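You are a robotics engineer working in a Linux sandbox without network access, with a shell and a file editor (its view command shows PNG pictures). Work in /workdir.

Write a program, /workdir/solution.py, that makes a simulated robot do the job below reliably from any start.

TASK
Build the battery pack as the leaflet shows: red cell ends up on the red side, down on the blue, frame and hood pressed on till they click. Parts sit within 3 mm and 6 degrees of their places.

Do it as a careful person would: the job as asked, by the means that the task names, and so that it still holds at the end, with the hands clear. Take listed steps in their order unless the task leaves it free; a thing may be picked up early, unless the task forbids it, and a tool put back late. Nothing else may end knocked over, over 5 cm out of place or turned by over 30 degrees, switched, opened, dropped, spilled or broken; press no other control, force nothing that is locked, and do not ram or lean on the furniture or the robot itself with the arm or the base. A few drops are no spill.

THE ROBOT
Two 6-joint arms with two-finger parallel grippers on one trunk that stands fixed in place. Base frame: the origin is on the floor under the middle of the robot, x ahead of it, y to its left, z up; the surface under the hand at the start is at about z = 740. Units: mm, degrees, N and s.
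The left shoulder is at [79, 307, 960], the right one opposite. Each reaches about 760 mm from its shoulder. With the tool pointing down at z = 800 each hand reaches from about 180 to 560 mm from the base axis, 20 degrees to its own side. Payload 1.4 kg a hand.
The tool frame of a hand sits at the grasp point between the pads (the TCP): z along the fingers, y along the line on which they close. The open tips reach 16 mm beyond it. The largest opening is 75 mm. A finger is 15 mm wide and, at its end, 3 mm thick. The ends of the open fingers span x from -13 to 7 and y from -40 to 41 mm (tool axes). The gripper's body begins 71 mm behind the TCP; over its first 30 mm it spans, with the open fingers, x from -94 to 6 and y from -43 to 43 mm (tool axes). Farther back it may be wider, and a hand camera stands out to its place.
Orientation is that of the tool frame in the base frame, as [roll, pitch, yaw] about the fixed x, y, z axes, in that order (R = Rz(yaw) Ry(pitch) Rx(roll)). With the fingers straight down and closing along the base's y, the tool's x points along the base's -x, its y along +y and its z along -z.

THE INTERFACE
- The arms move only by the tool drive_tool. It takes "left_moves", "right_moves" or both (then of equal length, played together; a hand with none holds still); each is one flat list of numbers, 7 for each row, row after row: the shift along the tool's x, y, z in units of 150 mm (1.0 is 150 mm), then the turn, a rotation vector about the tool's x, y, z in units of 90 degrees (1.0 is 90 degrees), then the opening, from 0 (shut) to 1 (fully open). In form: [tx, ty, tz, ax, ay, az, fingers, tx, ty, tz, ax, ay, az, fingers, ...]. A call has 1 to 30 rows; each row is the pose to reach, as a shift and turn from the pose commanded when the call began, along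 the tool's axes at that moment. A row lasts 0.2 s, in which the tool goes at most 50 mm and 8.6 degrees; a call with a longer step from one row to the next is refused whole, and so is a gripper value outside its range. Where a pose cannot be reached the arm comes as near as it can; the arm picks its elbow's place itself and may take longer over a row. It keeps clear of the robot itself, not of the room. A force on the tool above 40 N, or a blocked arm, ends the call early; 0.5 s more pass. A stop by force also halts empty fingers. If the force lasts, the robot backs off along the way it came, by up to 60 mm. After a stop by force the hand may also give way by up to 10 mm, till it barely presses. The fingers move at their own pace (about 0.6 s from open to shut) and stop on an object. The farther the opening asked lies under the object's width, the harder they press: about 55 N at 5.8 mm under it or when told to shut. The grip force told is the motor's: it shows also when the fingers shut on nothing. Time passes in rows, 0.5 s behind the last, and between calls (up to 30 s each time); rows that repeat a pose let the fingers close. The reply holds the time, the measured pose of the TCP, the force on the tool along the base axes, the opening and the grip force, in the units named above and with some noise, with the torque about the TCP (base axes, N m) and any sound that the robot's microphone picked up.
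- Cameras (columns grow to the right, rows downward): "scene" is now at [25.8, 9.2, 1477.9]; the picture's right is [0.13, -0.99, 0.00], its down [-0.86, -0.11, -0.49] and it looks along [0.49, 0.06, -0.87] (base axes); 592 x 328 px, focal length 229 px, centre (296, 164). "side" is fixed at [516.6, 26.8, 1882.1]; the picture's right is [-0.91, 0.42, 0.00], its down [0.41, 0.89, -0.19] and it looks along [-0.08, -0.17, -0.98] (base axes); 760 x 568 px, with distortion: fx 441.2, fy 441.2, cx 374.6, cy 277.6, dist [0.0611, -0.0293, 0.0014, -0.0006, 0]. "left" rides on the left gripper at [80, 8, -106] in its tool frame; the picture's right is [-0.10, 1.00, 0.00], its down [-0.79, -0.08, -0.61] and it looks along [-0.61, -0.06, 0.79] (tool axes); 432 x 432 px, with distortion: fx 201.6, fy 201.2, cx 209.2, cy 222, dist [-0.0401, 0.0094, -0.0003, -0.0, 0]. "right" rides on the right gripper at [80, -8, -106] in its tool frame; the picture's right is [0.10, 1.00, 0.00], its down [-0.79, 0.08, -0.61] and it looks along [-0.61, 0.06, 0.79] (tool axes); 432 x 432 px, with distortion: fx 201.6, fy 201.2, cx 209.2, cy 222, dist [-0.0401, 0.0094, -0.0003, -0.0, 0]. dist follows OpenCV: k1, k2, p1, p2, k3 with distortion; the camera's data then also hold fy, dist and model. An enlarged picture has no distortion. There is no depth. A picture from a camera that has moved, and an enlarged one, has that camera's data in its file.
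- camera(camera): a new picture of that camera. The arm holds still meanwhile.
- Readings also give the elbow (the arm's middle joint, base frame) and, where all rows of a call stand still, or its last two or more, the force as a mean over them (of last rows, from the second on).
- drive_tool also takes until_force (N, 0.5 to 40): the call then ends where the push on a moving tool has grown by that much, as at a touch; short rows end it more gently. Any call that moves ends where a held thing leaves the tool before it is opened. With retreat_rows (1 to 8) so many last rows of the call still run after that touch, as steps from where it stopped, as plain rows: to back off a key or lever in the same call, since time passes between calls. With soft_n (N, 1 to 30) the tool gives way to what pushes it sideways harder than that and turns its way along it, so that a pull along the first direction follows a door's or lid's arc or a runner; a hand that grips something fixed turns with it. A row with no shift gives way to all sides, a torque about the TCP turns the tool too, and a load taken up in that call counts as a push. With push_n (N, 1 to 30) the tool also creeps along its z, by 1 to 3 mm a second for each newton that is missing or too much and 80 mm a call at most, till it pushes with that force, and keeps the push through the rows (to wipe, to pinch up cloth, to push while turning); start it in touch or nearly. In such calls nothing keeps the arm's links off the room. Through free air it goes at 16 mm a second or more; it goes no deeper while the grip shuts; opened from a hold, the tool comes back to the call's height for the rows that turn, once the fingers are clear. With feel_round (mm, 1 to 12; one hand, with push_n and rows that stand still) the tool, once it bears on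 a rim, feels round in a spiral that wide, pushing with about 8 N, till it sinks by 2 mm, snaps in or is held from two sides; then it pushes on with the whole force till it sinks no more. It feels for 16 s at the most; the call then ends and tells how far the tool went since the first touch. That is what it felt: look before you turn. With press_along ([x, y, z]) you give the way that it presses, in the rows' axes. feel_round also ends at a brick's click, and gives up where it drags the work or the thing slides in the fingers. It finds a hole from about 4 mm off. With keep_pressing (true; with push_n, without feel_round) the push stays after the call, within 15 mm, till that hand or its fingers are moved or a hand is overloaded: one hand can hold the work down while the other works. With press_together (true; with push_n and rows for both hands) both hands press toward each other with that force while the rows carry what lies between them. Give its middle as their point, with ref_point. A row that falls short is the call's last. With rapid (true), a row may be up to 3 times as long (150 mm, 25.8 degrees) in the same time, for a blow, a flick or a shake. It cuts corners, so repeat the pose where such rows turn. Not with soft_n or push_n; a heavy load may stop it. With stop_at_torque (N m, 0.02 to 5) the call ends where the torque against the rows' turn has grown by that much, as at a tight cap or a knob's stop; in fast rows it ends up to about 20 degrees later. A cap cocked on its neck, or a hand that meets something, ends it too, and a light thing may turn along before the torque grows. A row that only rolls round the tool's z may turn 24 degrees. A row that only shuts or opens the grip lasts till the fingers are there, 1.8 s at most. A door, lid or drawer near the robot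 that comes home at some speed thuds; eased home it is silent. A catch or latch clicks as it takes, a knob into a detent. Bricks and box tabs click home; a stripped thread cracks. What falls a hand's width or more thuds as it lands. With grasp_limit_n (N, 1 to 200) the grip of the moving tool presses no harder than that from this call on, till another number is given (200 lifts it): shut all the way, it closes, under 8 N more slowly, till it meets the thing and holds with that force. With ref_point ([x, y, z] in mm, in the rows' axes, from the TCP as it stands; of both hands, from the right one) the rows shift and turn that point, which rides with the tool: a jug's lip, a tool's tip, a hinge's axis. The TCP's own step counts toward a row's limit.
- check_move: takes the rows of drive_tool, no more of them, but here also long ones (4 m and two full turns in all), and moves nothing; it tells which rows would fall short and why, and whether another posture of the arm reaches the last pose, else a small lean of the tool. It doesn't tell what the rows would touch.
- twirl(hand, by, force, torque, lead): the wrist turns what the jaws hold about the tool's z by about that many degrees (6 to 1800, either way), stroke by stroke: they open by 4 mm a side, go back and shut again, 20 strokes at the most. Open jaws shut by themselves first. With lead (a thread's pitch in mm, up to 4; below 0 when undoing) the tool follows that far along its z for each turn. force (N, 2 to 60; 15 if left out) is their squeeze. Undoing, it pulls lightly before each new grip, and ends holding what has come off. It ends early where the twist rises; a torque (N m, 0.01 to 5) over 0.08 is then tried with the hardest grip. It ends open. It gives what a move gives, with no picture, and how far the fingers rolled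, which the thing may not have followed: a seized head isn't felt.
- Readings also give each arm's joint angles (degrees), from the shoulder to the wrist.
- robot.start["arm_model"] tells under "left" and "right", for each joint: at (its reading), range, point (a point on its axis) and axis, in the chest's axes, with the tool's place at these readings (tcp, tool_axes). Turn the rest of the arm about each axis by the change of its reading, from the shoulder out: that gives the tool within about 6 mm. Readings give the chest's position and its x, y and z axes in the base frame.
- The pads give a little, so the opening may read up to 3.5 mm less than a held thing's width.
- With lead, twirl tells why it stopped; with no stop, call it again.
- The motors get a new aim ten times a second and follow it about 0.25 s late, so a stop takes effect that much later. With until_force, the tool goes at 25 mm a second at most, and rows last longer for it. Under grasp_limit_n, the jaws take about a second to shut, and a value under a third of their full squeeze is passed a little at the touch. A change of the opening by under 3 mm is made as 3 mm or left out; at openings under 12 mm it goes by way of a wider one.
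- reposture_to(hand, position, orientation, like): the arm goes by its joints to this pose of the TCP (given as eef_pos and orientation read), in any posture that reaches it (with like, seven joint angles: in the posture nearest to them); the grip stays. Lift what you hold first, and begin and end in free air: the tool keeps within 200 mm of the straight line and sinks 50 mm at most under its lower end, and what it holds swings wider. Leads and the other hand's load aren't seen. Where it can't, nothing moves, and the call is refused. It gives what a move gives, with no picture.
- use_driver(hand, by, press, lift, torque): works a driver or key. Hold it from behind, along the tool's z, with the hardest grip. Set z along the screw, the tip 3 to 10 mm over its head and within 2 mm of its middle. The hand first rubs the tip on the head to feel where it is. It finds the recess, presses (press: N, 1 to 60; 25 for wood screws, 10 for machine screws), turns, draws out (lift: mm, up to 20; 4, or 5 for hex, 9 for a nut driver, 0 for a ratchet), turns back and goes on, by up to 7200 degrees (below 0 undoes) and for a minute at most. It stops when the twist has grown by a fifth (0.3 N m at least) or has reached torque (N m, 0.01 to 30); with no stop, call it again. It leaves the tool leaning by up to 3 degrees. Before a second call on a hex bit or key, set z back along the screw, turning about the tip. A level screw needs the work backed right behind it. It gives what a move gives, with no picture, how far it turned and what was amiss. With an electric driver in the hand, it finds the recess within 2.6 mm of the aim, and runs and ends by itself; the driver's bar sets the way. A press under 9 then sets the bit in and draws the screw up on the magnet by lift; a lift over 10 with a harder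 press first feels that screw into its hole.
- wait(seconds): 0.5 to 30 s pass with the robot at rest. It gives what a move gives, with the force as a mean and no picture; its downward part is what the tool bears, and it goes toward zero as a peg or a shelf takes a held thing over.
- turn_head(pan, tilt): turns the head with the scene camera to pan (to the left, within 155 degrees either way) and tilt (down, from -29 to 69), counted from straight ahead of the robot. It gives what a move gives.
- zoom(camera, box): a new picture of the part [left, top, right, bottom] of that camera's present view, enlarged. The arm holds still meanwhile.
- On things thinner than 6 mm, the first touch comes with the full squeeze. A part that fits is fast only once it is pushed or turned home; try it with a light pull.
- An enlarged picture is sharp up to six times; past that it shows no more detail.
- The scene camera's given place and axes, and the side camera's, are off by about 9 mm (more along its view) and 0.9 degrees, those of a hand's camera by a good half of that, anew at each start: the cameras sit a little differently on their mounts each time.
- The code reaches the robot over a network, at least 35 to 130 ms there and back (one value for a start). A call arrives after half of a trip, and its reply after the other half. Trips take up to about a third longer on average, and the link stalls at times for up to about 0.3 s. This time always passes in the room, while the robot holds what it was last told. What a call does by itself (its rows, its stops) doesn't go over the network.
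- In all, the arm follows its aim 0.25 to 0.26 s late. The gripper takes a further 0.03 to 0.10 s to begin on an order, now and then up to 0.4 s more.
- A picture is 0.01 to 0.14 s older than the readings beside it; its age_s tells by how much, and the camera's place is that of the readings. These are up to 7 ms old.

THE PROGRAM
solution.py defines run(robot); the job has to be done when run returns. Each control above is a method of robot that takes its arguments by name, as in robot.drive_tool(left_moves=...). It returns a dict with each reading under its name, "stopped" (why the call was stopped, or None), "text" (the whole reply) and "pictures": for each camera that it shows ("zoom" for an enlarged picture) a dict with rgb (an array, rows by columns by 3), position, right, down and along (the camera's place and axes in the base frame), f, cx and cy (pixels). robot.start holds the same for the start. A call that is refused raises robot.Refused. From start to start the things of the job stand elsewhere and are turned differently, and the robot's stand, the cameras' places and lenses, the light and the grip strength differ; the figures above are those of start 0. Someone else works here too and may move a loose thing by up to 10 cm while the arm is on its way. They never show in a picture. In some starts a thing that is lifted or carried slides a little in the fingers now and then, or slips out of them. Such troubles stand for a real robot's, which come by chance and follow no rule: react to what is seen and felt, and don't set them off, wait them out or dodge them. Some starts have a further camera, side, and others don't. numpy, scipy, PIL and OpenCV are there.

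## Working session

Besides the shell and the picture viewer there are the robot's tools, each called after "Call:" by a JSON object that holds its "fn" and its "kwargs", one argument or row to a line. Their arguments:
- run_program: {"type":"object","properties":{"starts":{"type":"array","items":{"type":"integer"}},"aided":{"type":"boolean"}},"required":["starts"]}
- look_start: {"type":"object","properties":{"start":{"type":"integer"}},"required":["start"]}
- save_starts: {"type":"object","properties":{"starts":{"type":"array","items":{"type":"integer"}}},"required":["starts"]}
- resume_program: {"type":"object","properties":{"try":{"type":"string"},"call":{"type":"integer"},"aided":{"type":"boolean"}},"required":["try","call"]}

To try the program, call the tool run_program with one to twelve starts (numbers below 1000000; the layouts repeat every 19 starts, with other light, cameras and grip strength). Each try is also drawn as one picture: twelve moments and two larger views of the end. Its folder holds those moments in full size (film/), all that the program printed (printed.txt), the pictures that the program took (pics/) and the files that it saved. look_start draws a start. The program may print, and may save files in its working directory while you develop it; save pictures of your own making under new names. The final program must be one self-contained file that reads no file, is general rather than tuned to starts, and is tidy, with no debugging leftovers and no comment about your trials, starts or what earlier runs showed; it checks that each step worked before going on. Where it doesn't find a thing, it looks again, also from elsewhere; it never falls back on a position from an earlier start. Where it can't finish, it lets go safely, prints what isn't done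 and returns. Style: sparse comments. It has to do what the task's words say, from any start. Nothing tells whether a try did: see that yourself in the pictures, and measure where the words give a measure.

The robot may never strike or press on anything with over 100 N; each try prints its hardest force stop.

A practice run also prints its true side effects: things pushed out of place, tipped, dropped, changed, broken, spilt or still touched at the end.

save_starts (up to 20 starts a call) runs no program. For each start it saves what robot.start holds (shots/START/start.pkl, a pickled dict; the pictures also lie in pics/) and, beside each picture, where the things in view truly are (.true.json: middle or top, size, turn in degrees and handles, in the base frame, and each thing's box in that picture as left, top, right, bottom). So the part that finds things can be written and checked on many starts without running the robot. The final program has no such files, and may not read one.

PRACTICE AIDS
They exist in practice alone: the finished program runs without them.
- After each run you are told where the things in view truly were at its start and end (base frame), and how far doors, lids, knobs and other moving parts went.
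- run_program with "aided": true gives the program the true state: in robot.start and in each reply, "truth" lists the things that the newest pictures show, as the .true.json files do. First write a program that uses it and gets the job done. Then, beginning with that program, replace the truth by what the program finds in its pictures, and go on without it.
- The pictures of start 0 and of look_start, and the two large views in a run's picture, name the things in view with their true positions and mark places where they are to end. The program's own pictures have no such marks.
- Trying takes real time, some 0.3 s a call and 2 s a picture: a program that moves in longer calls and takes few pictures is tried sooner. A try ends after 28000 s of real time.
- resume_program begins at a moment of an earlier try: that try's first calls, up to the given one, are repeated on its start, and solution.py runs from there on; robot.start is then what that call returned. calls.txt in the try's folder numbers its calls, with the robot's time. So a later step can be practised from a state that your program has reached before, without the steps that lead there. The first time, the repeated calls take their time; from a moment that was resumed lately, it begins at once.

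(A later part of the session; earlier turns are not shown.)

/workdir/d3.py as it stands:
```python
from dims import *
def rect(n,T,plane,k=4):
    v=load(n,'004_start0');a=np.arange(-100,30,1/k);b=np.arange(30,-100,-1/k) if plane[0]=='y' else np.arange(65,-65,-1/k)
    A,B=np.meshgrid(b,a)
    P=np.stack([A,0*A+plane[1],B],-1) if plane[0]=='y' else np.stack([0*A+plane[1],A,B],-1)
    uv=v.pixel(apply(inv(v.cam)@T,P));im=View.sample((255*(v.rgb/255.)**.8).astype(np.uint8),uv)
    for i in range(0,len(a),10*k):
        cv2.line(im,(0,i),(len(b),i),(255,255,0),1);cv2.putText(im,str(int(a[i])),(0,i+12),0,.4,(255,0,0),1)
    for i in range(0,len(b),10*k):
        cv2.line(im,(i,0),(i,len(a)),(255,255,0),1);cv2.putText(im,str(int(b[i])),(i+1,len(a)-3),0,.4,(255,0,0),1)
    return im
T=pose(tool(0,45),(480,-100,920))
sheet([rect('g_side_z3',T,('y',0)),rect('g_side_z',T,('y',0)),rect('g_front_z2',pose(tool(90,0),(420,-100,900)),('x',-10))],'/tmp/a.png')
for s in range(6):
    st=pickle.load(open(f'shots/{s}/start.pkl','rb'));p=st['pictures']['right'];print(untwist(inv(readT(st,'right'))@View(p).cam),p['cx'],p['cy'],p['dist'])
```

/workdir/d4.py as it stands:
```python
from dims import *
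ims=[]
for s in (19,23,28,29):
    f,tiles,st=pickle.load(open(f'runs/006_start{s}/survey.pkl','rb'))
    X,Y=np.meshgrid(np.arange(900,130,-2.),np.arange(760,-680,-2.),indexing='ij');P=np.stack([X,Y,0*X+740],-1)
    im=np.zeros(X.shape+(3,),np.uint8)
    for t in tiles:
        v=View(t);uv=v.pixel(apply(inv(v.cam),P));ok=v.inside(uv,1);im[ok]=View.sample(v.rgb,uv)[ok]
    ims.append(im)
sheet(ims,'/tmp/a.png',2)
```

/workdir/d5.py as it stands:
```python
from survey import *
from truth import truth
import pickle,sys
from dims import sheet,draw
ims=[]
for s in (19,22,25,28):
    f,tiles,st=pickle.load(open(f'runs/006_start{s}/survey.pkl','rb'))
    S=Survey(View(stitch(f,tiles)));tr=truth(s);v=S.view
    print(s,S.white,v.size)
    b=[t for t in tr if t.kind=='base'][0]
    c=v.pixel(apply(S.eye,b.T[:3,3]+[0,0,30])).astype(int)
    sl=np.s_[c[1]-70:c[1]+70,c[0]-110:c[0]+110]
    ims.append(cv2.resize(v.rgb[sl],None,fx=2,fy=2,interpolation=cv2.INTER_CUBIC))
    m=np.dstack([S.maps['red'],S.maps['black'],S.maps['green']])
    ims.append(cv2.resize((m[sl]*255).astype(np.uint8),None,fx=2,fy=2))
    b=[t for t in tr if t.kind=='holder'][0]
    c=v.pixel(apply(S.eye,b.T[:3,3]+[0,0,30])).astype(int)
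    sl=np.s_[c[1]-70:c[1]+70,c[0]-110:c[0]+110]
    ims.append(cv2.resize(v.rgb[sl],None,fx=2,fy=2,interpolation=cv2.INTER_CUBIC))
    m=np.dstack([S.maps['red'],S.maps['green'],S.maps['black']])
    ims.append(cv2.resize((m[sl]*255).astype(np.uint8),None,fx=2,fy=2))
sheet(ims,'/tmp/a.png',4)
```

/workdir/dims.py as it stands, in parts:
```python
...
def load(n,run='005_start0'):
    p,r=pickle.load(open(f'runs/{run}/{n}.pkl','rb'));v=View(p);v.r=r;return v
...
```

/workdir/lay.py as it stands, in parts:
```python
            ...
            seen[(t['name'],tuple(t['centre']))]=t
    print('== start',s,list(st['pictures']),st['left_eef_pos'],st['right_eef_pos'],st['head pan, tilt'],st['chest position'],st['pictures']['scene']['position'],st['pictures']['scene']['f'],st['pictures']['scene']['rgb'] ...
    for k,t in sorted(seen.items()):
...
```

View /tmp/a.png

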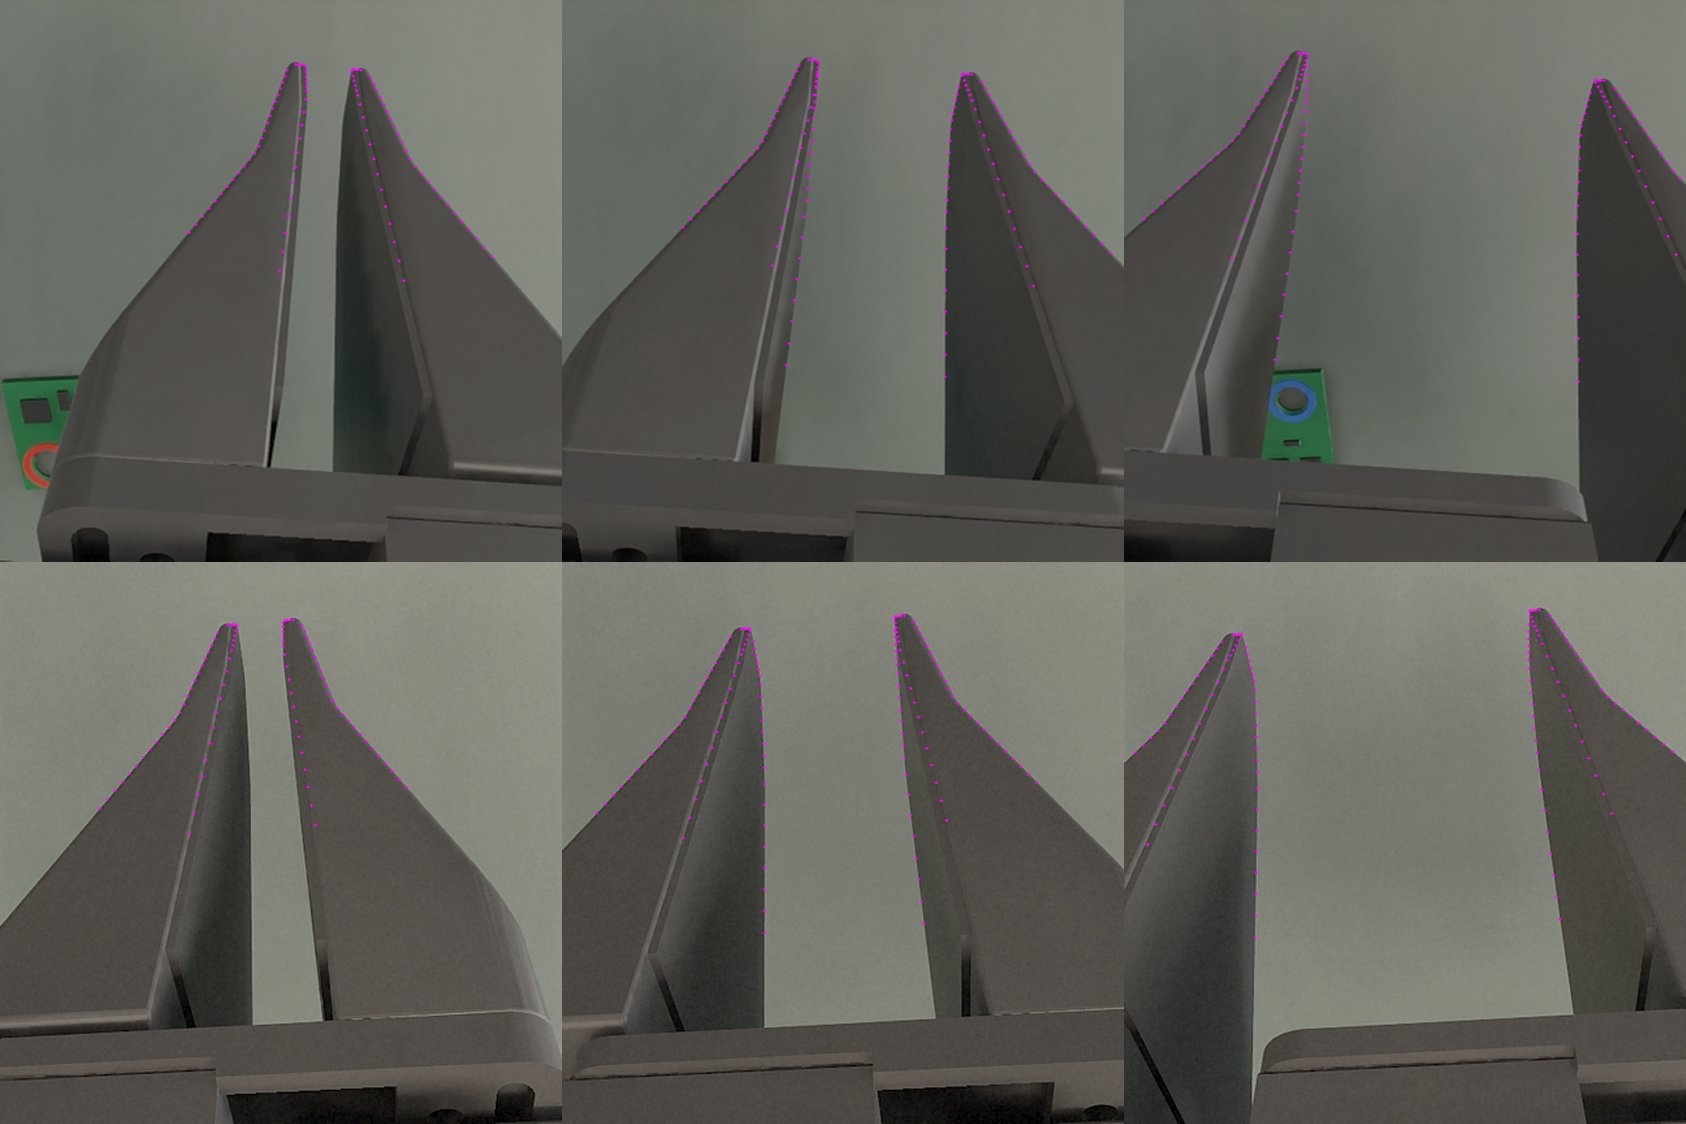

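```bash
cd /workdir
mkdir -p old; cp *.py old/; rm -f d2.py d3.py d4.py d5.py dev.py dims.py fing.py ts.py
cat > kin.py <<'E'
"""Builds the battery pack: cells, frame, bus bars, board and hood, each guided home by a hand camera."""
import cv2
import numpy as np
from scipy.spatial.transform import Rotation

DEG = np.pi / 180
TABLE = 740.
JOINT_LOW = np.array([-140, -88, 2, -88, -80, -118])
JOINT_HIGH = np.array([140, 118, 175, 88, 80, 118])
STIFFNESS = np.array([80, 80, 80, 10, 10, 10]) * 1000 * DEG  # N mm for each degree
WRIST = np.array([44, 0, 166.3])


def rx(a):
    c, s = np.cos(a * DEG), np.sin(a * DEG)
    return np.array([[1, 0, 0], [0, c, -s], [0, s, c]])


def ry(a):
    c, s = np.cos(a * DEG), np.sin(a * DEG)
    return np.array([[c, 0, s], [0, 1, 0], [-s, 0, c]])


def rz(a):
    c, s = np.cos(a * DEG), np.sin(a * DEG)
    return np.array([[c, -s, 0], [s, c, 0], [0, 0, 1]])


def pose(R=None, p=(0, 0, 0)):
    T = np.eye(4)
    if R is not None:
        T[:3, :3] = R
    T[:3, 3] = p
    return T


def shift(x, y, z):
    return pose(None, (x, y, z))


def inv(T):
    return pose(T[:3, :3].T, -T[:3, :3].T @ T[:3, 3])


def twist(v):
    return pose(Rotation.from_rotvec(np.array(v[3:], float), degrees=True).as_matrix(), v[:3])


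def untwist(T):
    return np.r_[T[:3, 3], Rotation.from_matrix(T[:3, :3]).as_rotvec(degrees=True)]


def apply(T, P):
    return np.asarray(P, float) @ T[:3, :3].T + T[:3, 3]


def norm(v):
    return np.linalg.norm(v, axis=-1)


def lean(T):
    return np.arccos(np.clip(T[2, 2], -1, 1)) / DEG


def grid(xs, ys, zs):
    return np.array(np.meshgrid(xs, ys, zs, indexing='ij'), float).reshape(3, -1).T


def tool(azimuth, tilt, roll=0):
    """Fingers down, then tilted outward toward the azimuth."""
    return rz(azimuth) @ ry(180 - tilt) @ rz(roll)


def fk(side, q):
    R = rz(q[0])
    p = np.array([60, 300 * side, 960.]) + R @ (20, 0, 0)
    for angle, link in zip(q[1:4], ((0, 0, 264), (-60, 0, 245), (0, 0, 74))):
        R = R @ ry(angle)
        p = p + R @ link
    R = R @ rx(q[4]) @ rz(q[5])
    return pose(R, p + R @ WRIST)


def ik(side, T):
    """Joint angles for one pose or many, and how much room (about mm) they leave to the arm's limits."""
    R = T[..., :3, :3]
    x, y, z = np.moveaxis(T[..., :3, 3] - R @ WRIST - (60, 300 * side, 960), -1, 0)
    azimuth = np.arctan2(y, x)
    c, s = np.cos(azimuth)[..., None], np.sin(azimuth)[..., None]
    ahead, left = c * R[..., 0, :] + s * R[..., 1, :], c * R[..., 1, :] - s * R[..., 0, :]
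    pitch = np.arctan2(ahead[..., 2], R[..., 2, 2]) % (2 * np.pi)
    r, z = np.hypot(x, y) - 20 - 74 * np.sin(pitch), z - 74 * np.cos(pitch)
    upper, fore, span = 264, 252.24, np.hypot(r, z)
    bend = np.arccos(np.clip((span ** 2 - upper ** 2 - fore ** 2) / (2 * upper * fore), -1, 1))
    shoulder = np.arctan2(r, z) - np.arctan2(fore * np.sin(bend), upper + fore * np.cos(bend))
    elbow = bend + 13.76 * DEG
    q = np.stack([azimuth, shoulder, elbow, pitch - shoulder - elbow, -np.arcsin(np.clip(left[..., 2], -1, 1)),
                  np.arctan2(left[..., 0], left[..., 1])], -1) / DEG
    return q, np.minimum(upper + fore - span, 2 * np.minimum(q - JOINT_LOW, JOINT_HIGH - q).min(-1))


def forearm(side, q):
    """Points along the forearm, for one posture or many."""
    azimuth, shoulder, elbow = np.moveaxis(q[..., :3, None] * DEG, -2, 0)
    part = 252.24 * np.array([0, .33, .67, 1])
    r = 20 + 264 * np.sin(shoulder) + part * np.sin(shoulder + elbow - 13.76 * DEG)
    z = 960 + 264 * np.cos(shoulder) + part * np.cos(shoulder + elbow - 13.76 * DEG)
    return np.stack([60 + r * np.cos(azimuth), 300 * side + r * np.sin(azimuth), z], -1)


def jacobian(side, q, point=(0, 0, 0)):
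    """Shift (mm) of a point of the tool and its turn (degrees), in base axes, for each degree of each joint."""
    T = fk(side, q) @ shift(*point)
    local = np.array([untwist(inv(T) @ fk(side, q + step) @ shift(*point)) for step in np.eye(6) * .01]).T * 100
    return np.r_[T[:3, :3] @ local[:3], T[:3, :3] @ local[3:]]
E
cat > vis.py <<'E'
from kin import *  #dev


class Shape:
    """Boxes and upright rods, with the edges and colours that a picture shows of them."""

    def __init__(self):
        self.points, self.tangents, self.boxes, self.rods, self.paints = [], [], [], [], []
        self.walls = self.boxes

    def paint(self, colour, weight, points, normals=(0, 0, 1)):
        points = np.array(points, float)
        self.paints.append((colour, weight, points, np.broadcast_to(normals, points.shape)))

    def line(self, a, b, gap=2.5):
        a, b = np.array(a, float), np.array(b, float)
        n = max(1, int(norm(b - a) / gap + .37))
        self.points += list(a + np.outer((np.arange(n) + .5) / n, b - a))
        self.tangents += [(b - a) / norm(b - a)] * n

    def rect(self, x0, x1, y0, y1, z, gap=2.5):
        corners = [(x0, y0, z), (x1, y0, z), (x1, y1, z), (x0, y1, z)]
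        for i in range(4):
            self.line(corners[i - 1], corners[i], gap)

    def ring(self, x, y, z, r, n=24):
        for a in np.arange(n) * 2 * np.pi / n:
            self.points.append(np.array([x + r * np.cos(a), y + r * np.sin(a), z]))
            self.tangents.append(np.array([-np.sin(a), np.cos(a), 0]))

    def box(self, x0, x1, y0, y1, z0, z1, edges='tbv', gap=2.5):
        """edges: those of the top (t), of the bottom (b) and the vertical ones (v)."""
        self.boxes.append(np.array([[min(x0, x1), min(y0, y1), z0], [max(x0, x1), max(y0, y1), z1]], float))
        if 't' in edges:
            self.rect(x0, x1, y0, y1, z1, gap)
        if 'b' in edges:
            self.rect(x0, x1, y0, y1, z0, gap)
        if 'v' in edges:
            for x, y, _ in grid((x0, x1), (y0, y1), 0):
                self.line((x, y, z0), (x, y, z1), gap * .7)

    def rod(self, x, y, r, z0, z1):
        self.rods.append((x, y, r, z0, z1))

    def edges(self, eye):
        points, tangents = list(self.points), list(self.tangents)
        for x, y, r, z0, z1 in self.rods:
            d = eye[:2] - (x, y)
            middle, half = np.arctan2(d[1], d[0]), np.arccos(min(1, r / norm(d)))
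            n = int((z1 - z0) / 1.7 + .37)
            for a in (middle - half, middle + half):
                points += [(x + r * np.cos(a), y + r * np.sin(a), z0 + (z1 - z0) * (k + .5) / n) for k in range(n)]
                tangents += [(0, 0, 1.)] * n
        return np.array(points), np.array(tangents)

    def hides(self, eye, P, grow=-.25):
        d = P - eye
        d = np.where(np.abs(d) < 1e-9, 1e-9, d)
        end = 1 - (.8 + 2 * max(grow, 0)) / norm(d)
        out = np.zeros(len(P), bool)
        for lo, hi in self.boxes:
            a, b = (lo - grow - eye) / d, (hi + grow - eye) / d
            out |= np.maximum(np.minimum(a, b).max(1), 0) < np.minimum(np.maximum(a, b).min(1), end)
        A = (d[:, :2] ** 2).sum(1)
        for x, y, r, z0, z1 in self.rods:
            e = eye[:2] - (x, y)
            B = d[:, :2] @ e
            s = np.sqrt(np.maximum(B * B - A * (e @ e - (r + grow) ** 2), 0))
            a, b = (z0 - grow - eye[2]) / d[:, 2], (z1 + grow - eye[2]) / d[:, 2]
            enter = np.maximum(np.maximum((-B - s) / A, np.minimum(a, b)), 0)
            out |= enter < np.minimum(np.minimum((s - B) / A, np.maximum(a, b)), end)
        return out

    def distance(self, P):
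        gaps = [np.maximum(lo - P, P - hi) for lo, hi in self.walls]
        gaps += [np.stack([norm(P[..., :2] - (x, y)) - r, np.maximum(z0 - P[..., 2], P[..., 2] - z1)], -1)
                 for x, y, r, z0, z1 in self.rods]
        return np.min([norm(np.maximum(d, 0)) + np.minimum(d.max(-1), 0) for d in gaps], 0)

    def bounds(self):
        corners = self.boxes + [np.array([[x - r, y - r, z0], [x + r, y + r, z1]]) for x, y, r, z0, z1 in self.rods]
        return np.min(corners, (0, 1)), np.max(corners, (0, 1))

    def corners(self):
        return grid(*np.transpose(self.bounds()))


def ramp(x, lo, hi):
    return np.clip((x - lo) / (hi - lo), 0, 1).astype(np.float32)


def camera_pose(picture):
    u, _, v = np.linalg.svd(np.array([picture['right'], picture['down'], picture['along']]).T)
    return pose(u @ v, picture['position'])


class View:
    def __init__(self, picture):
        self.rgb, self.f, self.centre = picture['rgb'], picture['f'], np.array([picture['cx'], picture['cy']]) - .5
        self.cam = camera_pose(picture)
        self.size = np.array(self.rgb.shape[1::-1])
        self.img = cv2.GaussianBlur(self.rgb.astype(np.float32), (0, 0), .9)
        self.gx = cv2.Sobel(self.img, cv2.CV_32F, 1, 0, scale=.125)
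        self.gy = cv2.Sobel(self.img, cv2.CV_32F, 0, 1, scale=.125)
        self.level = cv2.GaussianBlur(self.img.mean(2), (0, 0), 2) + 25
        self.edge_maps = []

    def colours(self, bench):
        """How much each pixel looks like each colour, given the colour of the bench top."""
        r, g, b = np.moveaxis(self.img / bench.astype(np.float32) + .08, 2, 0)
        s = (r + g + b) / 3
        grey = ramp((np.maximum(np.maximum(r, g), b) - np.minimum(np.minimum(r, g), b)) / s, .42, .28)
        tint = (b - r) / s
        return dict(red=ramp((r - 1.25 * np.maximum(g, b)) / s, .15, .5),
                    blue=ramp((b - np.maximum(r, g)) / s, .22, .5),
                    green=ramp((g - r) / s, .12, .3) * ramp((g - b) / s, -.1, 0),
                    yellow=ramp((g - b) / s, .3, .55) * ramp((r - g) / s, 0, .15),
                    white=ramp(s, 1.35, 1.7) * grey, black=ramp(s, .75, .6) * grey,
                    clear=ramp(tint, .05, .13) * ramp(tint, .55, .4) * ramp((b - g) / s, -.01, .04),
                    bench=ramp(np.hypot(r - g, b - g) / s, .13, .08) * ramp(s, .55, .65) * ramp(s, 1.6, 1.45))

    def pixel(self, X):
        return X[..., :2] / np.maximum(X[..., 2:], 1) * self.f + self.centre

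    def inside(self, uv, rim=3):
        return ((uv > rim) & (uv < self.size - 1 - rim)).all(-1)

    @staticmethod
    def sample(img, uv):
        uv = uv.astype(np.float32)
        return cv2.remap(img, uv[..., 0], uv[..., 1], cv2.INTER_LINEAR, borderMode=cv2.BORDER_REPLICATE)

    @staticmethod
    def strength(across, along, level):
        w = np.maximum(across - 1.5 * along - .6, 0) / level
        return w * w / (w * w + .045 ** 2)

    def peaks(self, uv, n, reach):
        """Offsets and strengths of the edges that cross each normal."""
        s = np.arange(-reach - 1, reach + 2.)
        t = n[:, ::-1] * (-1, 1)
        at = uv[:, None] + s[None, :, None] * n[:, None]
        gx = sum(self.sample(self.gx, at + k * t[:, None]) for k in (-1.5, 0, 1.5)) / 3
        gy = sum(self.sample(self.gy, at + k * t[:, None]) for k in (-1.5, 0, 1.5)) / 3
        across, along = (norm(gx * d[:, None, :1] + gy * d[:, None, 1:]) for d in (n, t))
        a, b, c = across[:, :-2], across[:, 1:-1], across[:, 2:]
        top = (b > a) & (b >= c) & self.inside(at[:, 1:-1])
        return (s[1:-1] + top * .5 * (a - c) / np.minimum(a - 2 * b + c, -1e-6),
                top * self.strength(across, along, self.sample(self.level, at))[:, 1:-1])

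    def edge_map(self, k):
        """Nearness of edges whose normal points the k-th of eight ways."""
        for a in np.arange(len(self.edge_maps), 8) * np.pi / 8:
            c, s = np.float32(np.cos(a)), np.float32(np.sin(a))
            w = self.strength(norm(self.gx * c + self.gy * s), norm(self.gy * c - self.gx * s), self.level)
            w = cv2.GaussianBlur(cv2.dilate(w, np.ones((3, 3))), (0, 0), 1.2)
            self.edge_maps.append(w - .5 * cv2.GaussianBlur(w, (0, 0), 7))
        return self.edge_maps[k]


def painted(view, maps, shape, poses):
    """How well the colours in the picture agree with the shape at each of these poses (camera frame)."""
    total = np.zeros(len(poses))
    for colour, weight, P, N in shape.paints:
        turned = poses[:, :3, :3].transpose(0, 2, 1)
        X = P @ turned + poses[:, None, :3, 3]
        uv = view.pixel(X)
        u, v = np.moveaxis(np.clip(np.round(uv), 0, view.size - 1).astype(int), 2, 0)
        seen = (((N @ turned) * X).sum(2) < -.15 * norm(X)) & view.inside(uv, 0)
        total += weight * ((maps[colour][v, u] * seen).sum(1) + .2) / (seen.sum(1) + .5)
    return total


def visible(view, shape, T, others=()):
    """Edge points of the shape at T (camera frame) that nothing hides, with their pixels and normals."""
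    eye = inv(T)[:3, 3]
    P, tangents = shape.edges(eye)
    X = apply(T, P)
    uv = view.pixel(X)
    t = view.pixel(X + .1 * tangents @ T[:3, :3].T) - uv
    ok = (X[:, 2] > 20) & view.inside(uv) & (norm(t) * X[:, 2] > .025 * view.f) & ~shape.hides(eye, P)
    for other, at in others:
        ok[ok] = ~other.hides(inv(at)[:3, 3], apply(inv(at), X[ok]), .4)
    return P[ok], uv[ok], (t[ok] / norm(t[ok])[:, None])[:, ::-1] * (-1, 1)


def match(offsets, strengths, guess, sigma):
    k = strengths * np.exp(-.5 * ((offsets - guess[:, None]) / sigma) ** 2)
    total = k.sum(1) + 1e-9
    return (k * offsets).sum(1) / total, total / (total + .15)


def refine(view, shape, T, spread, others=(), reach=(8, 4, 3), prior=None):
    """Fit a pose to the picture's edges; spread is how far (mm, degrees) it may lie from the prior.

    Gives the pose, the share of the edges that were found, and the information matrix of the fit.
    """
    prior = T if prior is None else prior
    stiff = np.diag(1 / np.square(spread))
    for r in reach:
        P, uv, n = visible(view, shape, T, others)
        if len(P) < 12:
            return T, 0., stiff
        offsets, strengths = view.peaks(uv, n, r)
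        X = apply(T, P)
        slope = np.c_[n, -(n * X[:, :2]).sum(1) / X[:, 2]] * view.f / X[:, 2:] @ T[:3, :3]
        J, x, x0 = np.c_[slope, np.cross(P, slope) * DEG], np.zeros(6), untwist(inv(T) @ prior)
        for sigma in np.geomspace(r * .55, max(.8, r * .2), 6):
            target, weight = match(offsets, strengths, J @ x, sigma)
            weighted = J.T * weight / (4 * sigma ** 2)
            information = weighted @ J + stiff
            x = np.linalg.solve(information, weighted @ target + stiff @ x0)
        T = T @ twist(x)
    return T, float(match(offsets, strengths, J @ x, 1.)[1].mean()), information


def slide(view, shape, poses, span, others=()):
    """Of these poses, each slid across the picture by up to span pixels, the one whose edges agree best."""
    span = int(np.clip(span, 3, 150))
    pad = span + 1
    maps = [np.pad(view.edge_map(k), pad) for k in range(8)]
    g = np.arange(-span, span + 1) / span
    bias = 1 - .1 * (g[:, None] ** 2 + g ** 2)
    best = (0, poses[0])
    for T in poses:
        P, uv, n = visible(view, shape, T, others)
        if len(P) < 12:
            continue
        ways = np.round(np.arctan2(n[:, 1], n[:, 0]) / np.pi * 8).astype(int) % 8
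        total = bias * sum(maps[k][v:v + 2 * span + 1, u:u + 2 * span + 1]
                           for (u, v), k in zip(np.round(uv).astype(int) + 1, ways)) / (len(P) + 20)
        v, u = np.unravel_index(total.argmax(), total.shape)
        if total[v, u] > best[0]:
            step = np.array([u - span, v - span, 0]) * apply(T, P)[:, 2].mean() / view.f
            best = (total[v, u], shift(*step) @ T)
    return best[1]
E
cat > parts.py <<'E'
from vis import *  #dev

# Part frames: x across, y along, z up from the underside. The pack's frame lies on the bench, blue side at +x.
POCKETS = [(x, y) for x in (-13, 13) for y in (-26, 0, 26)]
PINS = [(x, y) for x in (-13, 13) for y in (-44, 44)]
STUD = 24.
CELLS = ('plus', 'minus')


def circle(x, y, r, zs, n=12):
    return np.array([(x + r * np.cos(a), y + r * np.sin(a), z) for z in zs for a in np.arange(n) * 2 * np.pi / n])


def border(x, y, z):
    return np.r_[grid((-x, x), np.linspace(-y, y, 9), z), grid(np.linspace(-x, x, 5), (-y, y), z)]


def base_shape():
    s = Shape()
    s.box(-54.1, 54.1, -84.2, 84.2, 0, 10, 't', 6)
    s.box(-34.9, -28.5, -56, 56, 14.2, 33.8)
    s.box(28.5, 34.9, -56, 56, 14.2, 33.8, 'tv')
    s.box(-28.5, 28.5, -55, 55, 10, 33, '')
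    s.box(-28.4, 28.4, -50, 50, 33.8, 43.7, 'tv')
    for x, y in POCKETS:
        s.ring(x, y, 43.7, 10.9, 18)
    for k in (-1, 1):
        s.rod(0, 13 * k, 5, 43.7, 71)
        s.ring(0, 13 * k, 72, 4.4, 10)
        s.line((-43.5, 64.5 * k, 19.5), (43.5, 64.5 * k, 19.5), 6)
        s.box(-43.5, 43.5, 57 * k, 64.5 * k, 10, 19.5, '')
        for j in (-1, 1):
            s.box(36 * k, 43.5 * k, 16 * j, 64.5 * j, 10, 19.5, '')
            s.line((43.5 * k, 16 * j, 19.5), (43.5 * k, 64.5 * j, 19.5), 6)
    s.paint('black', .5, grid(range(-24, 25, 8), range(-45, 46, 9), 44))
    s.paint('red', .5, grid((-34, -31), range(-52, 53, 8), 33.8))
    s.paint('red', -.3, border(47, 70, 12))
    return s


def cell_shape(red_up):
    s = Shape()
    red, plain, way = (70, 0, 1) if red_up else (0, 70, -1)
    s.rod(0, 0, 10.55, 1, 69)
    for z, r, n in ((.1, 9.9, 24), (0, 8.7, 16), (55.7, 10.55, 28), (63.9, 10.55, 28), (69.9, 9.8, 24), (70, 4.6, 10)):
        s.ring(0, 0, plain + way * z, r, n)
    body, cap = circle(0, 0, 10.5, plain + way * np.arange(18, 53, 5)), circle(0, 0, 10.5, [red - 3 * way])
    s.paint('green', .8, body, body * (1, 1, 0) / 10.5)
    s.paint('green', -.2, circle(0, 0, 5, [plain]), (0, 0, -way))
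    s.paint('red', -.4, circle(0, 0, 7.5, [plain]), (0, 0, -way))
    if red_up:
        s.paint('red', .2, cap, cap * (1, 1, 0) / 10.5)
        s.paint('red', .2, circle(0, 0, 7.5, [red]))
    return s


def frame_shape():
    s = Shape()
    s.box(-28.5, 28.5, -50, 50, 0, 12)
    for x, y in POCKETS:
        s.ring(x, y, 12, 12.3, 20)
    for x, y in PINS:
        s.rod(x, y, 2, 12, 18)
        s.ring(x, y, 19, 1.2, 6)
    s.paint('white', 1, np.r_[border(26, 47, 12), grid(0, (-40, -13, 13, 40), 12)])
    s.paint('white', -.5, border(39, 60, 6))
    s.paint('white', -.5, [(x, y, 6) for x, y in POCKETS])
    return s


def bar_shape(colour, r):
    s = Shape()
    s.box(-10, 10, -49.5, 49.5, 0, 8)
    s.rect(-4.1, 4.1, -35.6, 35.6, 8)
    for y in (-44, 44):
        s.ring(0, y, 8, 2.9, 10)
    s.rod(0, STUD, r, 8, 26.5)
    s.ring(0, STUD, 28, r - 1.5, 14)
    s.ring(0, STUD, 26.5, r, 14)
    s.paint(colour, 1, border(7.5, 47, 8))
    s.paint(colour, -.7, border(18, 58, 4))
    s.paint('yellow', .15, [(0, STUD, z) for z in (16, 20, 24, 28)])
    return s


def board_shape():
    s = Shape()
    s.box(-24, 24, -36, 36, 0, 3)
    s.box(-10.9, 10.9, -6.8, 6.8, 3, 18.8, gap=2)
    s.rect(-8, 8, -4, 4, 18.8, 2)
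    for x, y, r, colour in ((-13, STUD, 7.5, 'red'), (13, -STUD, 6, 'blue')):
        s.ring(x, y, 3, r, 16)
        s.ring(x, y, 3, r + 2.9, 20)
        s.paint(colour, .2, circle(x, y, r + 1.5, [3]))
    s.paint('green', .7, border(22, 34, 3))
    s.paint('green', -.6, border(30, 42, 2))
    s.paint('white', .1, border(9.5, 5.5, 18.8))
    return s


def hood_shape():
    s = Shape()
    s.box(-32.5, 32.5, -54, 54, 0, 83, gap=3)
    s.box(-5, 5, -20.2, 20.2, 83, 99, gap=2)
    for k in (-1, 1):
        s.paint('clear', .4, grid(31 * k, np.linspace(-50, 50, 7), np.linspace(4, 79, 5)), (k, 0, 0))
        s.paint('clear', .2, grid(np.linspace(-29, 29, 5), 52 * k, np.linspace(4, 79, 5)), (0, k, 0))
    s.paint('black', .2, grid(0, range(-16, 17, 4), 98))
    s.paint('black', -.2, grid(0, range(-16, 17, 4), -15), (0, 0, -1))
    return s


def holder_shape():
    s = Shape()
    s.box(-50, 50, -75, 75, 0, 22, gap=4)
    s.paint('yellow', 1, np.r_[border(47, 72, 22), border(8, 65, 22)])
    s.paint('yellow', -.7, border(66, 90, 11))
    return s


def finger_section(z):
    """Back edge (x) and thickness of a finger at this z of the tool."""
    return np.interp(z, (-60, -18.7, 16), (-72, -36.8, -5.2)), np.interp(z, (-60, -31.7, -11.4, 16), (25, 15.8, 7.5, 2.9))


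def finger_outline(width):
    s = Shape()
    flank = [(5.4, 3.06, 14.5), (5.6, 7.48, -11.35), (5.8, 15.78, -31.66)]
    inner = [(4.2, 3.95, -36.66), (7.1, .18, 3.34), (5.3, 0, 16), (-5.2, 0, 16), (-17.2, 0, 3.34), (-36.8, 1.25, -18.66)]
    for k in (-1, 1):
        for chain, gap in ((flank, 2), (inner, 2.5), ([(5.3, 0, 16), (5.3, 2, 16)], .4)):
            chain = (np.array(chain) + (0, width / 2, 0)) * (1, k, 1)
            for a, b in zip(chain, chain[1:]):
                s.line(a, b, gap)
    return s


def gripper_shape(width):
    s = Shape()
    s.box(-94, 8, -60, 60, -100, -58, '')
    levels = (16.5, 12, 7, 1, -6, -13, -21, -30, -40, -50, -60)
    for z1, z0 in zip(levels, levels[1:]):
        back, thick = finger_section(z0)
        for k in (-1, 1):
            s.box(back, 7, k * width / 2, k * (width / 2 + thick), z0, z1, '')
    return s


SHAPES = dict(base=base_shape(), plus=cell_shape(True), minus=cell_shape(False), frame=frame_shape(),
              red=bar_shape('red', 6), blue=bar_shape('blue', 4.5), board=board_shape(), hood=hood_shape(),
              holder=holder_shape())
NAMES = dict(plus='cell with its red end up', minus='cell with its red end down', frame='frame', red='red bus bar',
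             blue='blue bus bar', board='circuit board', hood='hood')
SEATS = ([('minus', shift(13, y, 14)) for y in (0, -26, 26)] + [('plus', shift(-13, y, 14)) for y in (0, -26, 26)] +
         [('frame', shift(0, 0, 72)), ('blue', pose(rz(180), (13, 0, 84))), ('red', shift(-13, 0, 84)),
          ('board', shift(0, 0, 92)), ('hood', shift(0, 0, 34))])
UPRIGHT, CELL_LYING, HOOD_LYING = pose(), pose(ry(90), (-35, 0, 10.5)), pose(ry(90), (-41.5, 0, 32.5))


def symmetries(kind):
    return np.array([pose(rz(a)) for a in range(0, 360, 10 if kind in CELLS else 180 if kind in ('frame', 'hood') else 360)])


class Thing:
    def __init__(self, kind, T, shape=None):
        self.kind, self.T, self.shape = kind, T, shape or SHAPES[kind]
        self.rough = T  # where the head camera saw it; None once a hand camera has
        self.middle = np.mean(self.shape.bounds(), 0)

    @property
    def centre(self):
        return apply(self.T, self.middle)
E
cat > survey.py <<'E'
from parts import *  #dev


def stitch(full, tiles):
    """One large picture from enlarged parts of the head camera's view."""
    f = tiles[0]['f']
    k = f / full['f']
    size = tuple(np.round(np.array(full['rgb'].shape[1::-1]) * k).astype(int))
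    coarse = cv2.resize(full['rgb'], size, interpolation=cv2.INTER_LINEAR).astype(np.float32)
    out, cx, cy = coarse.copy(), full['cx'] * k, full['cy'] * k
    for tile in tiles:
        s = f / tile['f']
        M = np.array([[s, 0, cx - tile['cx'] * s], [0, s, cy - tile['cy'] * s]])
        part = cv2.warpAffine(tile['rgb'].astype(np.float32), M, size, borderValue=(-1e4,) * 3)
        ok = part[..., 0] >= 0
        out[ok] = part[ok] * np.median((coarse[ok] + 1) / (part[ok] + 1), axis=0)
    return dict(full, rgb=np.clip(out, 0, 255).astype(np.uint8), f=f, cx=cx, cy=cy)


def spread_out(spots, yaws, rest):
    poses = np.tile([pose(rz(a), (0, 0, TABLE)) @ rest for a in yaws], (len(spots), 1, 1, 1))
    poses[..., :2, 3] += np.asarray(spots)[:, None]
    return poses.reshape(-1, 4, 4)


def loose(T, along, yaw, firm=.3, tilt=.3):
    """Spread of a pose that may slide and turn on the bench, in the thing's own axes."""
    up = np.abs(T[2, :3]) > .7
    return np.r_[np.where(up, firm, along), np.where(up, yaw, tilt)]


class Survey:
    """What one picture shows on the bench."""
    STEP = 4.
    # kind, way of resting, colour, height of that colour, size, turns to try, least score
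    SOUGHT = [('holder', UPRIGHT, 'yellow', 22, 90, range(0, 180, 4), .55),
              ('frame', UPRIGHT, 'white', 12, 60, range(0, 180, 4), .5),
              ('board', UPRIGHT, 'green', 3, 50, range(0, 360, 6), .45),
              ('red', UPRIGHT, 'red', 8, 50, range(0, 360, 4), .55),
              ('blue', UPRIGHT, 'blue', 8, 50, range(0, 360, 4), .55),
              ('hood', HOOD_LYING, 'clear', 32, 70, range(0, 360, 10), .5),
              ('hood', UPRIGHT, 'clear', 42, 70, range(0, 180, 10), .5),
              ('plus', UPRIGHT, 'green', 30, 20, [0], .7),
              ('minus', UPRIGHT, 'green', 45, 20, [0], .5),
              ('plus', CELL_LYING, 'green', 12, 30, range(0, 360, 10), .7)]

    def __init__(self, view):
        self.view, self.eye = view, inv(view.cam)
        xs, ys = np.arange(130, 900, self.STEP), np.arange(-800, 820, self.STEP)
        self.xy = grid(xs, ys, 0)[:, :2].reshape(len(xs), -1, 2)
        middle = (np.abs(self.xy - (400, 0)) < (170, 400)).all(2) & (self.plan(view.level, 0) > 0)
        self.maps = view.colours(np.median(self.plan(view.img, 0)[middle], axis=0))
        bare = cv2.morphologyEx((self.plan(self.maps['bench'], 0) > .5).astype(np.uint8), cv2.MORPH_OPEN, np.ones((5, 5)))
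        label = cv2.connectedComponents(bare, connectivity=4)[1]
        self.bare = label == np.bincount(label[label > 0]).argmax()
        self.walls = self.find_leaflet() + self.find_bins()
        hull = cv2.convexHull(cv2.findNonZero(self.bare.astype(np.uint8)))
        self.bench = cv2.fillConvexPoly(np.zeros_like(bare), hull, 1) > 0
        for wall in self.walls:
            self.bench &= ~self.covered(wall, 0)

    def plan(self, img, z):
        """The picture as a plan of the level z over the bench."""
        uv = self.view.pixel(apply(self.eye, np.dstack([self.xy, np.full(self.xy.shape[:2], TABLE + z)])))
        return (self.view.sample(img, uv).T * self.view.inside(uv, 0).T).T

    def covered(self, thing, z):
        X = np.c_[self.xy.reshape(-1, 2), np.full(self.xy[..., 0].size, TABLE + z)]
        eye = self.view.cam[:3, 3]
        beyond = eye + (X - eye) * (eye[2] - TABLE + 9) / (eye[2] - TABLE - z)
        back = inv(thing.T)
        return thing.shape.hides(apply(back, eye), apply(back, beyond), 2).reshape(self.xy.shape[:2])

    def blobs(self, colour, least):
        mask = cv2.morphologyEx((self.plan(self.maps[colour], 0) > .4).astype(np.uint8), cv2.MORPH_CLOSE, np.ones((3, 3)))
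        n, label, stats, _ = cv2.connectedComponentsWithStats(mask)
        return [self.xy[label == i] for i in range(1, n) if stats[i, 4] * self.STEP ** 2 > least]

    def find_leaflet(self):
        found = [b for b in self.blobs('white', 7000) if b[:, 0].max() > 880 and abs(b[:, 1].mean()) < 450]
        if not found:
            return []
        blob = max(found, key=len)
        foot = np.array([(blob[blob[:, 1] == y, 0].min(), y) for y in np.unique(blob[:, 1])])
        slope, x0 = max(((s, x - s * y) for s in np.arange(-.3, .3, .01) for x, y in foot[::6]),
                        key=lambda line: (np.abs(foot[:, 0] - line[0] * foot[:, 1] - line[1]) < 5).sum())
        ys = foot[np.abs(foot[:, 0] - slope * foot[:, 1] - x0) < 7, 1]
        middle, half = (ys.min() + ys.max()) / 2, max(np.ptp(ys) / 2, 420 - np.ptp(ys) / 2) + 4
        s = Shape()
        s.box(0, 200, -half, half, -10, 300, '')
        return [Thing('wall', pose(rz(-np.arctan(slope) / DEG) @ ry(24), (x0 + slope * middle, middle, TABLE)), s)]

    def find_bins(self):
        walls = []
        for side in (-1, 1):
            found = [b for b in self.blobs('blue', 4000) if side * b[:, 1].mean() > 250]
            if found:
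                blob = np.vstack(found)
                x, y = np.percentile(blob[:, 0], .5) - 4, side * (np.percentile(side * blob[:, 1], 1) - 4)
                s = Shape()
                for back, top in ((0, 85), (20, 175), (120, 240)):
                    s.box(0, 500, side * back, side * 350, 0, top, '')
                walls.append(Thing('wall', shift(x, y, TABLE), s))
        return walls

    def search(self, kind, rest, colour, height, size, yaws, least, taken, count):
        """The best places for one way that a part can rest, each with its score."""
        shape, k = SHAPES[kind], int(size / self.STEP) | 1
        dense = cv2.blur(self.plan(self.maps[colour], height), (k, k)) * self.bench
        for other in taken:
            dense = dense * ~self.covered(other, height)
        peak = (dense > .08) & (dense > .75 * cv2.dilate(dense, np.ones((k, k))))
        spots = self.xy[peak][np.argsort(-dense[peak])[:1500]]
        if not len(spots):
            return []
        poses, found = spread_out(spots, yaws, rest), []
        score = painted(self.view, self.maps, shape, self.eye @ poses)
        spots, turn = np.repeat(spots, len(yaws), 0), np.arange(len(score)) % len(yaws)
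        while len(found) < count and score.max() > least:
            near = norm(spots - spots[score.argmax()]) < size * .7
            sectors = [turn // 3 == j for j in range(len(yaws) // 3)] if kind == 'hood' else [True]
            found.append(max((self.fit(kind, poses[np.where(near & sector, score, -1).argmax()]) for sector in sectors),
                             key=lambda c: c[0]))
            score[near] = -1
        return found

    def fit(self, kind, rest):
        shape, T = SHAPES[kind], self.eye @ rest
        T = slide(self.view, shape, [T], 14 if kind == 'hood' else 6)
        ray = apply(self.view.cam, T[:3, 3]) - self.view.cam[:3, 3]
        T = self.eye @ pose(rest[:3, :3], self.view.cam[:3, 3] + ray * (rest[2, 3] - self.view.cam[2, 3]) / ray[2])
        T, quality, _ = refine(self.view, shape, T, loose(rest, 6, 6), reach=(6, 4, 3))
        thing = Thing(kind, self.view.cam @ T)
        thing.note = (quality, painted(self.view, self.maps, shape, T[None])[0])  #dev
        return quality + min(1, painted(self.view, self.maps, shape, T[None])[0]) if quality > .25 else 0, thing

    def find_base(self):
        found = self.search('base', UPRIGHT, 'black', 44, 60, range(-180, 180, 6), .6, [], 1)
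        return found[0][1] if found and found[0][0] > 1 else None

    def find_parts(self, kinds, taken):
        """The holder and the listed parts, as far as they are seen outside the things already taken."""
        wanted, found, candidates = list(kinds) + ['holder'], [], []
        for kind, *how in self.SOUGHT:
            if kind in wanted or kind in CELLS and set(CELLS) & set(wanted):
                candidates += self.search(kind, *how, taken, 7 if kind in CELLS else 1)
        self.all = candidates  #dev
        for score, thing in sorted(candidates, key=lambda c: (c[1].kind in CELLS and lean(c[1].T) > 45, -c[0])):
            rivals = [t for t in found if t.kind != 'holder' and thing.kind != 'holder']
            if score < .95 or any(norm(t.centre - thing.centre) < 60 and self.overlap(thing, t) for t in rivals):
                continue
            if thing.kind == 'plus' and lean(thing.T) > 45 and 'minus' in wanted:
                thing = Thing('minus', thing.T @ pose(rx(180), (0, 0, 70)))
            if thing.kind in wanted:
                wanted.remove(thing.kind)
                found.append(thing)
        for holder in (t for t in found if t.kind == 'holder'):
            for cell in found:
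                if cell.kind in CELLS and holder.shape.distance(apply(inv(holder.T), cell.T[:3, 3])) < 2:
                    ray = self.view.cam[:3, 3] - cell.T[:3, 3]
                    cell.T = cell.rough = shift(*ray * 4 / ray[2]) @ cell.T
        return found

    def overlap(self, thing, other):
        back, eye = inv(other.T), self.view.cam[:3, 3]
        return other.shape.hides(apply(back, eye), apply(back, [eye + (thing.centre - eye) * 1.2]), 0)[0]
E
cat > dev.py <<'E'
import pickle,sys,json,glob,time
from parts import *
from PIL import Image
np.set_printoptions(precision=2,suppress=True,linewidth=200)
BASES={0:(580,-40),1:(580,10),2:(580,-90),3:(630,-140),4:(630,60),5:(680,60),6:(630,60),7:(630,-40),8:(680,-40),9:(630,160),10:(680,-40),11:(630,-90),12:(580,-40),13:(630,-140),14:(630,160),15:(630,60),16:(580,-40),17:(630,10),18:(630,60)}
def conv(t):
    n,c,y=t['name'],t['centre'],t['yaw'];p=(c[0],c[1],740)
    if 'cell' in n and 'holder' not in n: return Thing('minus',shift(c[0],c[1],744)) if t['tilt']>90 else Thing('plus',shift(*p))
    for k,kind,a in (('holder','holder',90),('frame','frame',90),('red bus','red',90),('blue bus','blue',-90),('board','board',90)):
        if k in n: return Thing(kind,pose(rz(y+a),p))
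    if 'hood' in n: return Thing('hood',pose(rz(y-90)@ry(90),(c[0],c[1],772.5))@shift(0,0,-49.5))
def truth(s):
    seen={}
    for f in sorted(glob.glob(f'/workdir/shots/{s%19}/pics/*.true.json')):
        for t in json.load(open(f))['things']: seen[(t['name'],tuple(t['centre']))]=t
    out=[x for x in map(conv,seen.values()) if x]+[Thing('base',shift(*BASES[s%19],740))]
    if not any(t.kind=='holder' for t in out):
        c=[t for t in seen.values() if 'cell' in t['name'] and t['tilt']>90];m=np.mean([t['centre'] for t in c],0);R=rz(c[0]['yaw']+90)
        out.append(Thing('holder',pose(R,(m[0],m[1],740))@shift(-8.3,0,0)))
    return out
def draw(v,items,k=1.5):
    im=cv2.resize((255*(v.rgb/255.)**.7).astype(np.uint8),None,fx=k,fy=k,interpolation=cv2.INTER_CUBIC)
    for i,(s,T,*o) in enumerate(items):
        for u in visible(v,s,T,*o)[1]: cv2.circle(im,tuple(np.round(((u+.5)*k-.5)*8).astype(int)),6,[(255,0,255),(255,255,0),(0,255,255)][i%3],-1,cv2.LINE_AA,3)
    return im
def sheet(ims,out,cols=3):
    h=max(i.shape[0] for i in ims);w=max(i.shape[1] for i in ims);M=np.zeros((h*((len(ims)+cols-1)//cols),w*cols,3),np.uint8)
    for k,i in enumerate(ims): M[k//cols*h:k//cols*h+i.shape[0],k%cols*w:k%cols*w+i.shape[1]]=i
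    Image.fromarray(M).save(out)
E
rm -f truth.py
cat > ts.py <<'E'
from survey import *
from dev import *
for fn in sys.argv[1:]:
    s=int(fn.split('start')[1].split('/')[0]);f,tiles=pickle.load(open(fn+'/survey.pkl','rb'))[:2];t0=time.time()
    S=Survey(View(stitch(f,tiles)));b=S.find_base();found=[b]+S.find_parts([k for k,_ in SEATS],[b]);tr=truth(s);out=[]
    d0=b.T[:2,3]-[t for t in tr if t.kind=='base'][0].T[:2,3]
    for t in found:
        c=min([u for u in tr if u.kind==t.kind],key=lambda u:norm(u.T[:3,3]-t.T[:3,3]));e=norm(t.T[:2,3]-c.T[:2,3]-d0)
        a=min(norm(untwist(inv(t.T)@c.T@m)[3:]) for m in symmetries(t.kind if t.kind!='holder' else 'frame'))
        out.append(f"{t.kind[:2]}{'!!' if e>15 or a>6 else ''}:{e:.0f}({t.note[0]*10:.0f},{t.note[1]*10:.0f})")
    print(s,len(found),'%.0fs'%(time.time()-t0),np.round(d0),' '.join(out),'| rej',[(t.kind[:2],int(lean(t.T)),round(sc,1)) for sc,t in S.all if t not in found and sc>1.1])
E
python3 ts.py runs/006_start*
```

```text
19 11 9s [-8.  1.] ba:0(7,10) bo:2(8,10) re:2(7,11) pl:2(7,9) bl:2(7,10) pl:1(7,9) ho:3(7,9) pl:2(7,9) fr:2(7,10) ho:2(7,9) mi:2(6,6) | rej [('pl', 89, np.float64(1.2)), ('pl', 89, np.float64(1.3)), ('pl', 89, np.float64(1.2))]
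20 9 10s [-1. -2.] ba:0(7,10) re:1(8,11) bo:2(7,10) bl:2(7,10) pl:1(7,9) pl:2(8,9) fr:3(7,10) ho:3(8,9) ho:2(6,8) | rej [('pl', 89, np.float64(1.3))]
21 10 8s [5. 7.] ba:0(7,10) re:6(8,11) bl:3(8,10) bo:5(7,10) pl:8(8,9) pl:4(7,9) fr:10(7,9) pl:4(7,9) ho:6(7,8) ho:7(5,7) | rej [('pl', 90, np.float64(1.3)), ('pl', 90, np.float64(1.2))]
22 13 9s [10. -5.] ba:0(7,10) bo:3(8,10) bl:1(8,10) pl:4(8,9) fr:2(7,10) pl:1(8,9) re:2(7,10) ho:2(8,9) ho:4(5,9) mi:2(6,6) mi:2(6,5) mi:1(6,5) pl!!:39(3,8) | rej [('pl', 89, np.float64(1.3)), ('pl', 89, np.float64(1.3)), ('pl', 90, np.float64(1.2))]
23 13 9s [-2.  7.] ba:0(7,10) bo:2(8,11) bl:6(8,10) re:2(7,11) pl:2(8,9) pl:5(8,9) pl:5(7,9) ho:4(7,9) fr:5(6,10) ho:4(6,9) mi:3(6,6) mi:5(6,6) mi:4(6,5) | rej [('mi', 0, np.float64(1.1)), ('mi', 0, np.float64(1.1)), ('pl', 90, np.float64(1.4)), ('pl', 89, np.float64(1.3)), ('pl', 89, np.float64(1.3)), ('pl', 90, np.float64(1.2))]
24 12 10s [ 2. 17.] ba:0(7,10) bo:1(8,10) bl:4(8,10) re:3(7,11) pl:1(8,9) ho:6(8,9) pl:2(7,9) pl:8(7,9) fr:2(6,10) ho:4(6,9) mi:6(6,6) mi:7(6,6) | rej [('mi', 0, np.float64(1.2)), ('pl', 90, np.float64(1.4)), ('pl', 89, np.float64(1.2)), ('pl', 90, np.float64(1.3)), ('pl', 89, np.float64(1.1))]
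25 12 8s [11.  7.] ba:0(7,10) re:1(8,11) bl:4(8,10) bo:3(7,10) fr:3(7,10) pl:0(7,9) pl:2(7,9) ho:1(7,9) pl:3(8,8) ho:3(5,9) mi:1(6,5) mi:0(6,5) | rej [('pl', 89, np.float64(1.2)), ('pl', 89, np.float64(1.3)), ('pl', 89, np.float64(1.2))]
26 13 9s [ 8. 10.] ba:0(6,10) bl:13(8,10) re:10(7,11) bo:7(7,10) pl:10(8,9) pl:8(7,9) fr:6(8,9) pl:5(7,9) ho:8(6,9) ho:10(5,9) mi:5(6,6) mi:6(6,6) mi:9(6,5) | rej [('pl', 90, np.float64(1.1)), ('pl', 89, np.float64(1.2)), ('pl', 89, np.float64(1.3))]
27 12 9s [-12. -15.] ba:0(7,10) pl:4(8,9) fr:4(8,9) bl!!:18(7,10) bo:7(7,10) pl:3(8,9) re:12(7,11) pl:3(7,9) ho:7(7,9) ho:9(6,9) mi:5(6,6) mi:9(6,6) | rej [('mi', 0, np.float64(1.1)), ('pl', 89, np.float64(1.3)), ('pl', 89, np.float64(1.2)), ('pl', 90, np.float64(1.3))]
28 13 8s [  6. -12.] ba:0(7,10) bo:2(8,10) re:6(8,10) bl:3(8,10) pl:3(8,9) pl:3(8,9) fr:4(7,10) pl:3(7,9) ho:3(8,9) ho:4(7,8) mi:5(6,6) mi:4(6,6) mi:5(6,6) | rej [('pl', 89, np.float64(1.3))]
29 12 10s [29.  2.] ba:0(6,10) bo:9(8,10) re:14(7,11) pl:9(8,9) pl:8(8,9) pl:6(7,9) bl:13(7,10) fr:9(7,9) ho:13(5,9) ho:8(6,8) mi:7(6,6) mi:11(6,6) | rej [('pl', 90, 1.4), ('pl', 89, np.float64(1.3)), ('pl', 89, np.float64(1.2))]
30 10 8s [ 8. -2.] ba:0(7,10) bl:9(8,10) re:5(7,10) pl:3(7,9) bo:5(7,9) fr:5(6,9) pl:6(7,9) ho:8(7,8) ho:8(6,8) mi:8(6,6) | rej [('pl', 90, 1.4)]
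```

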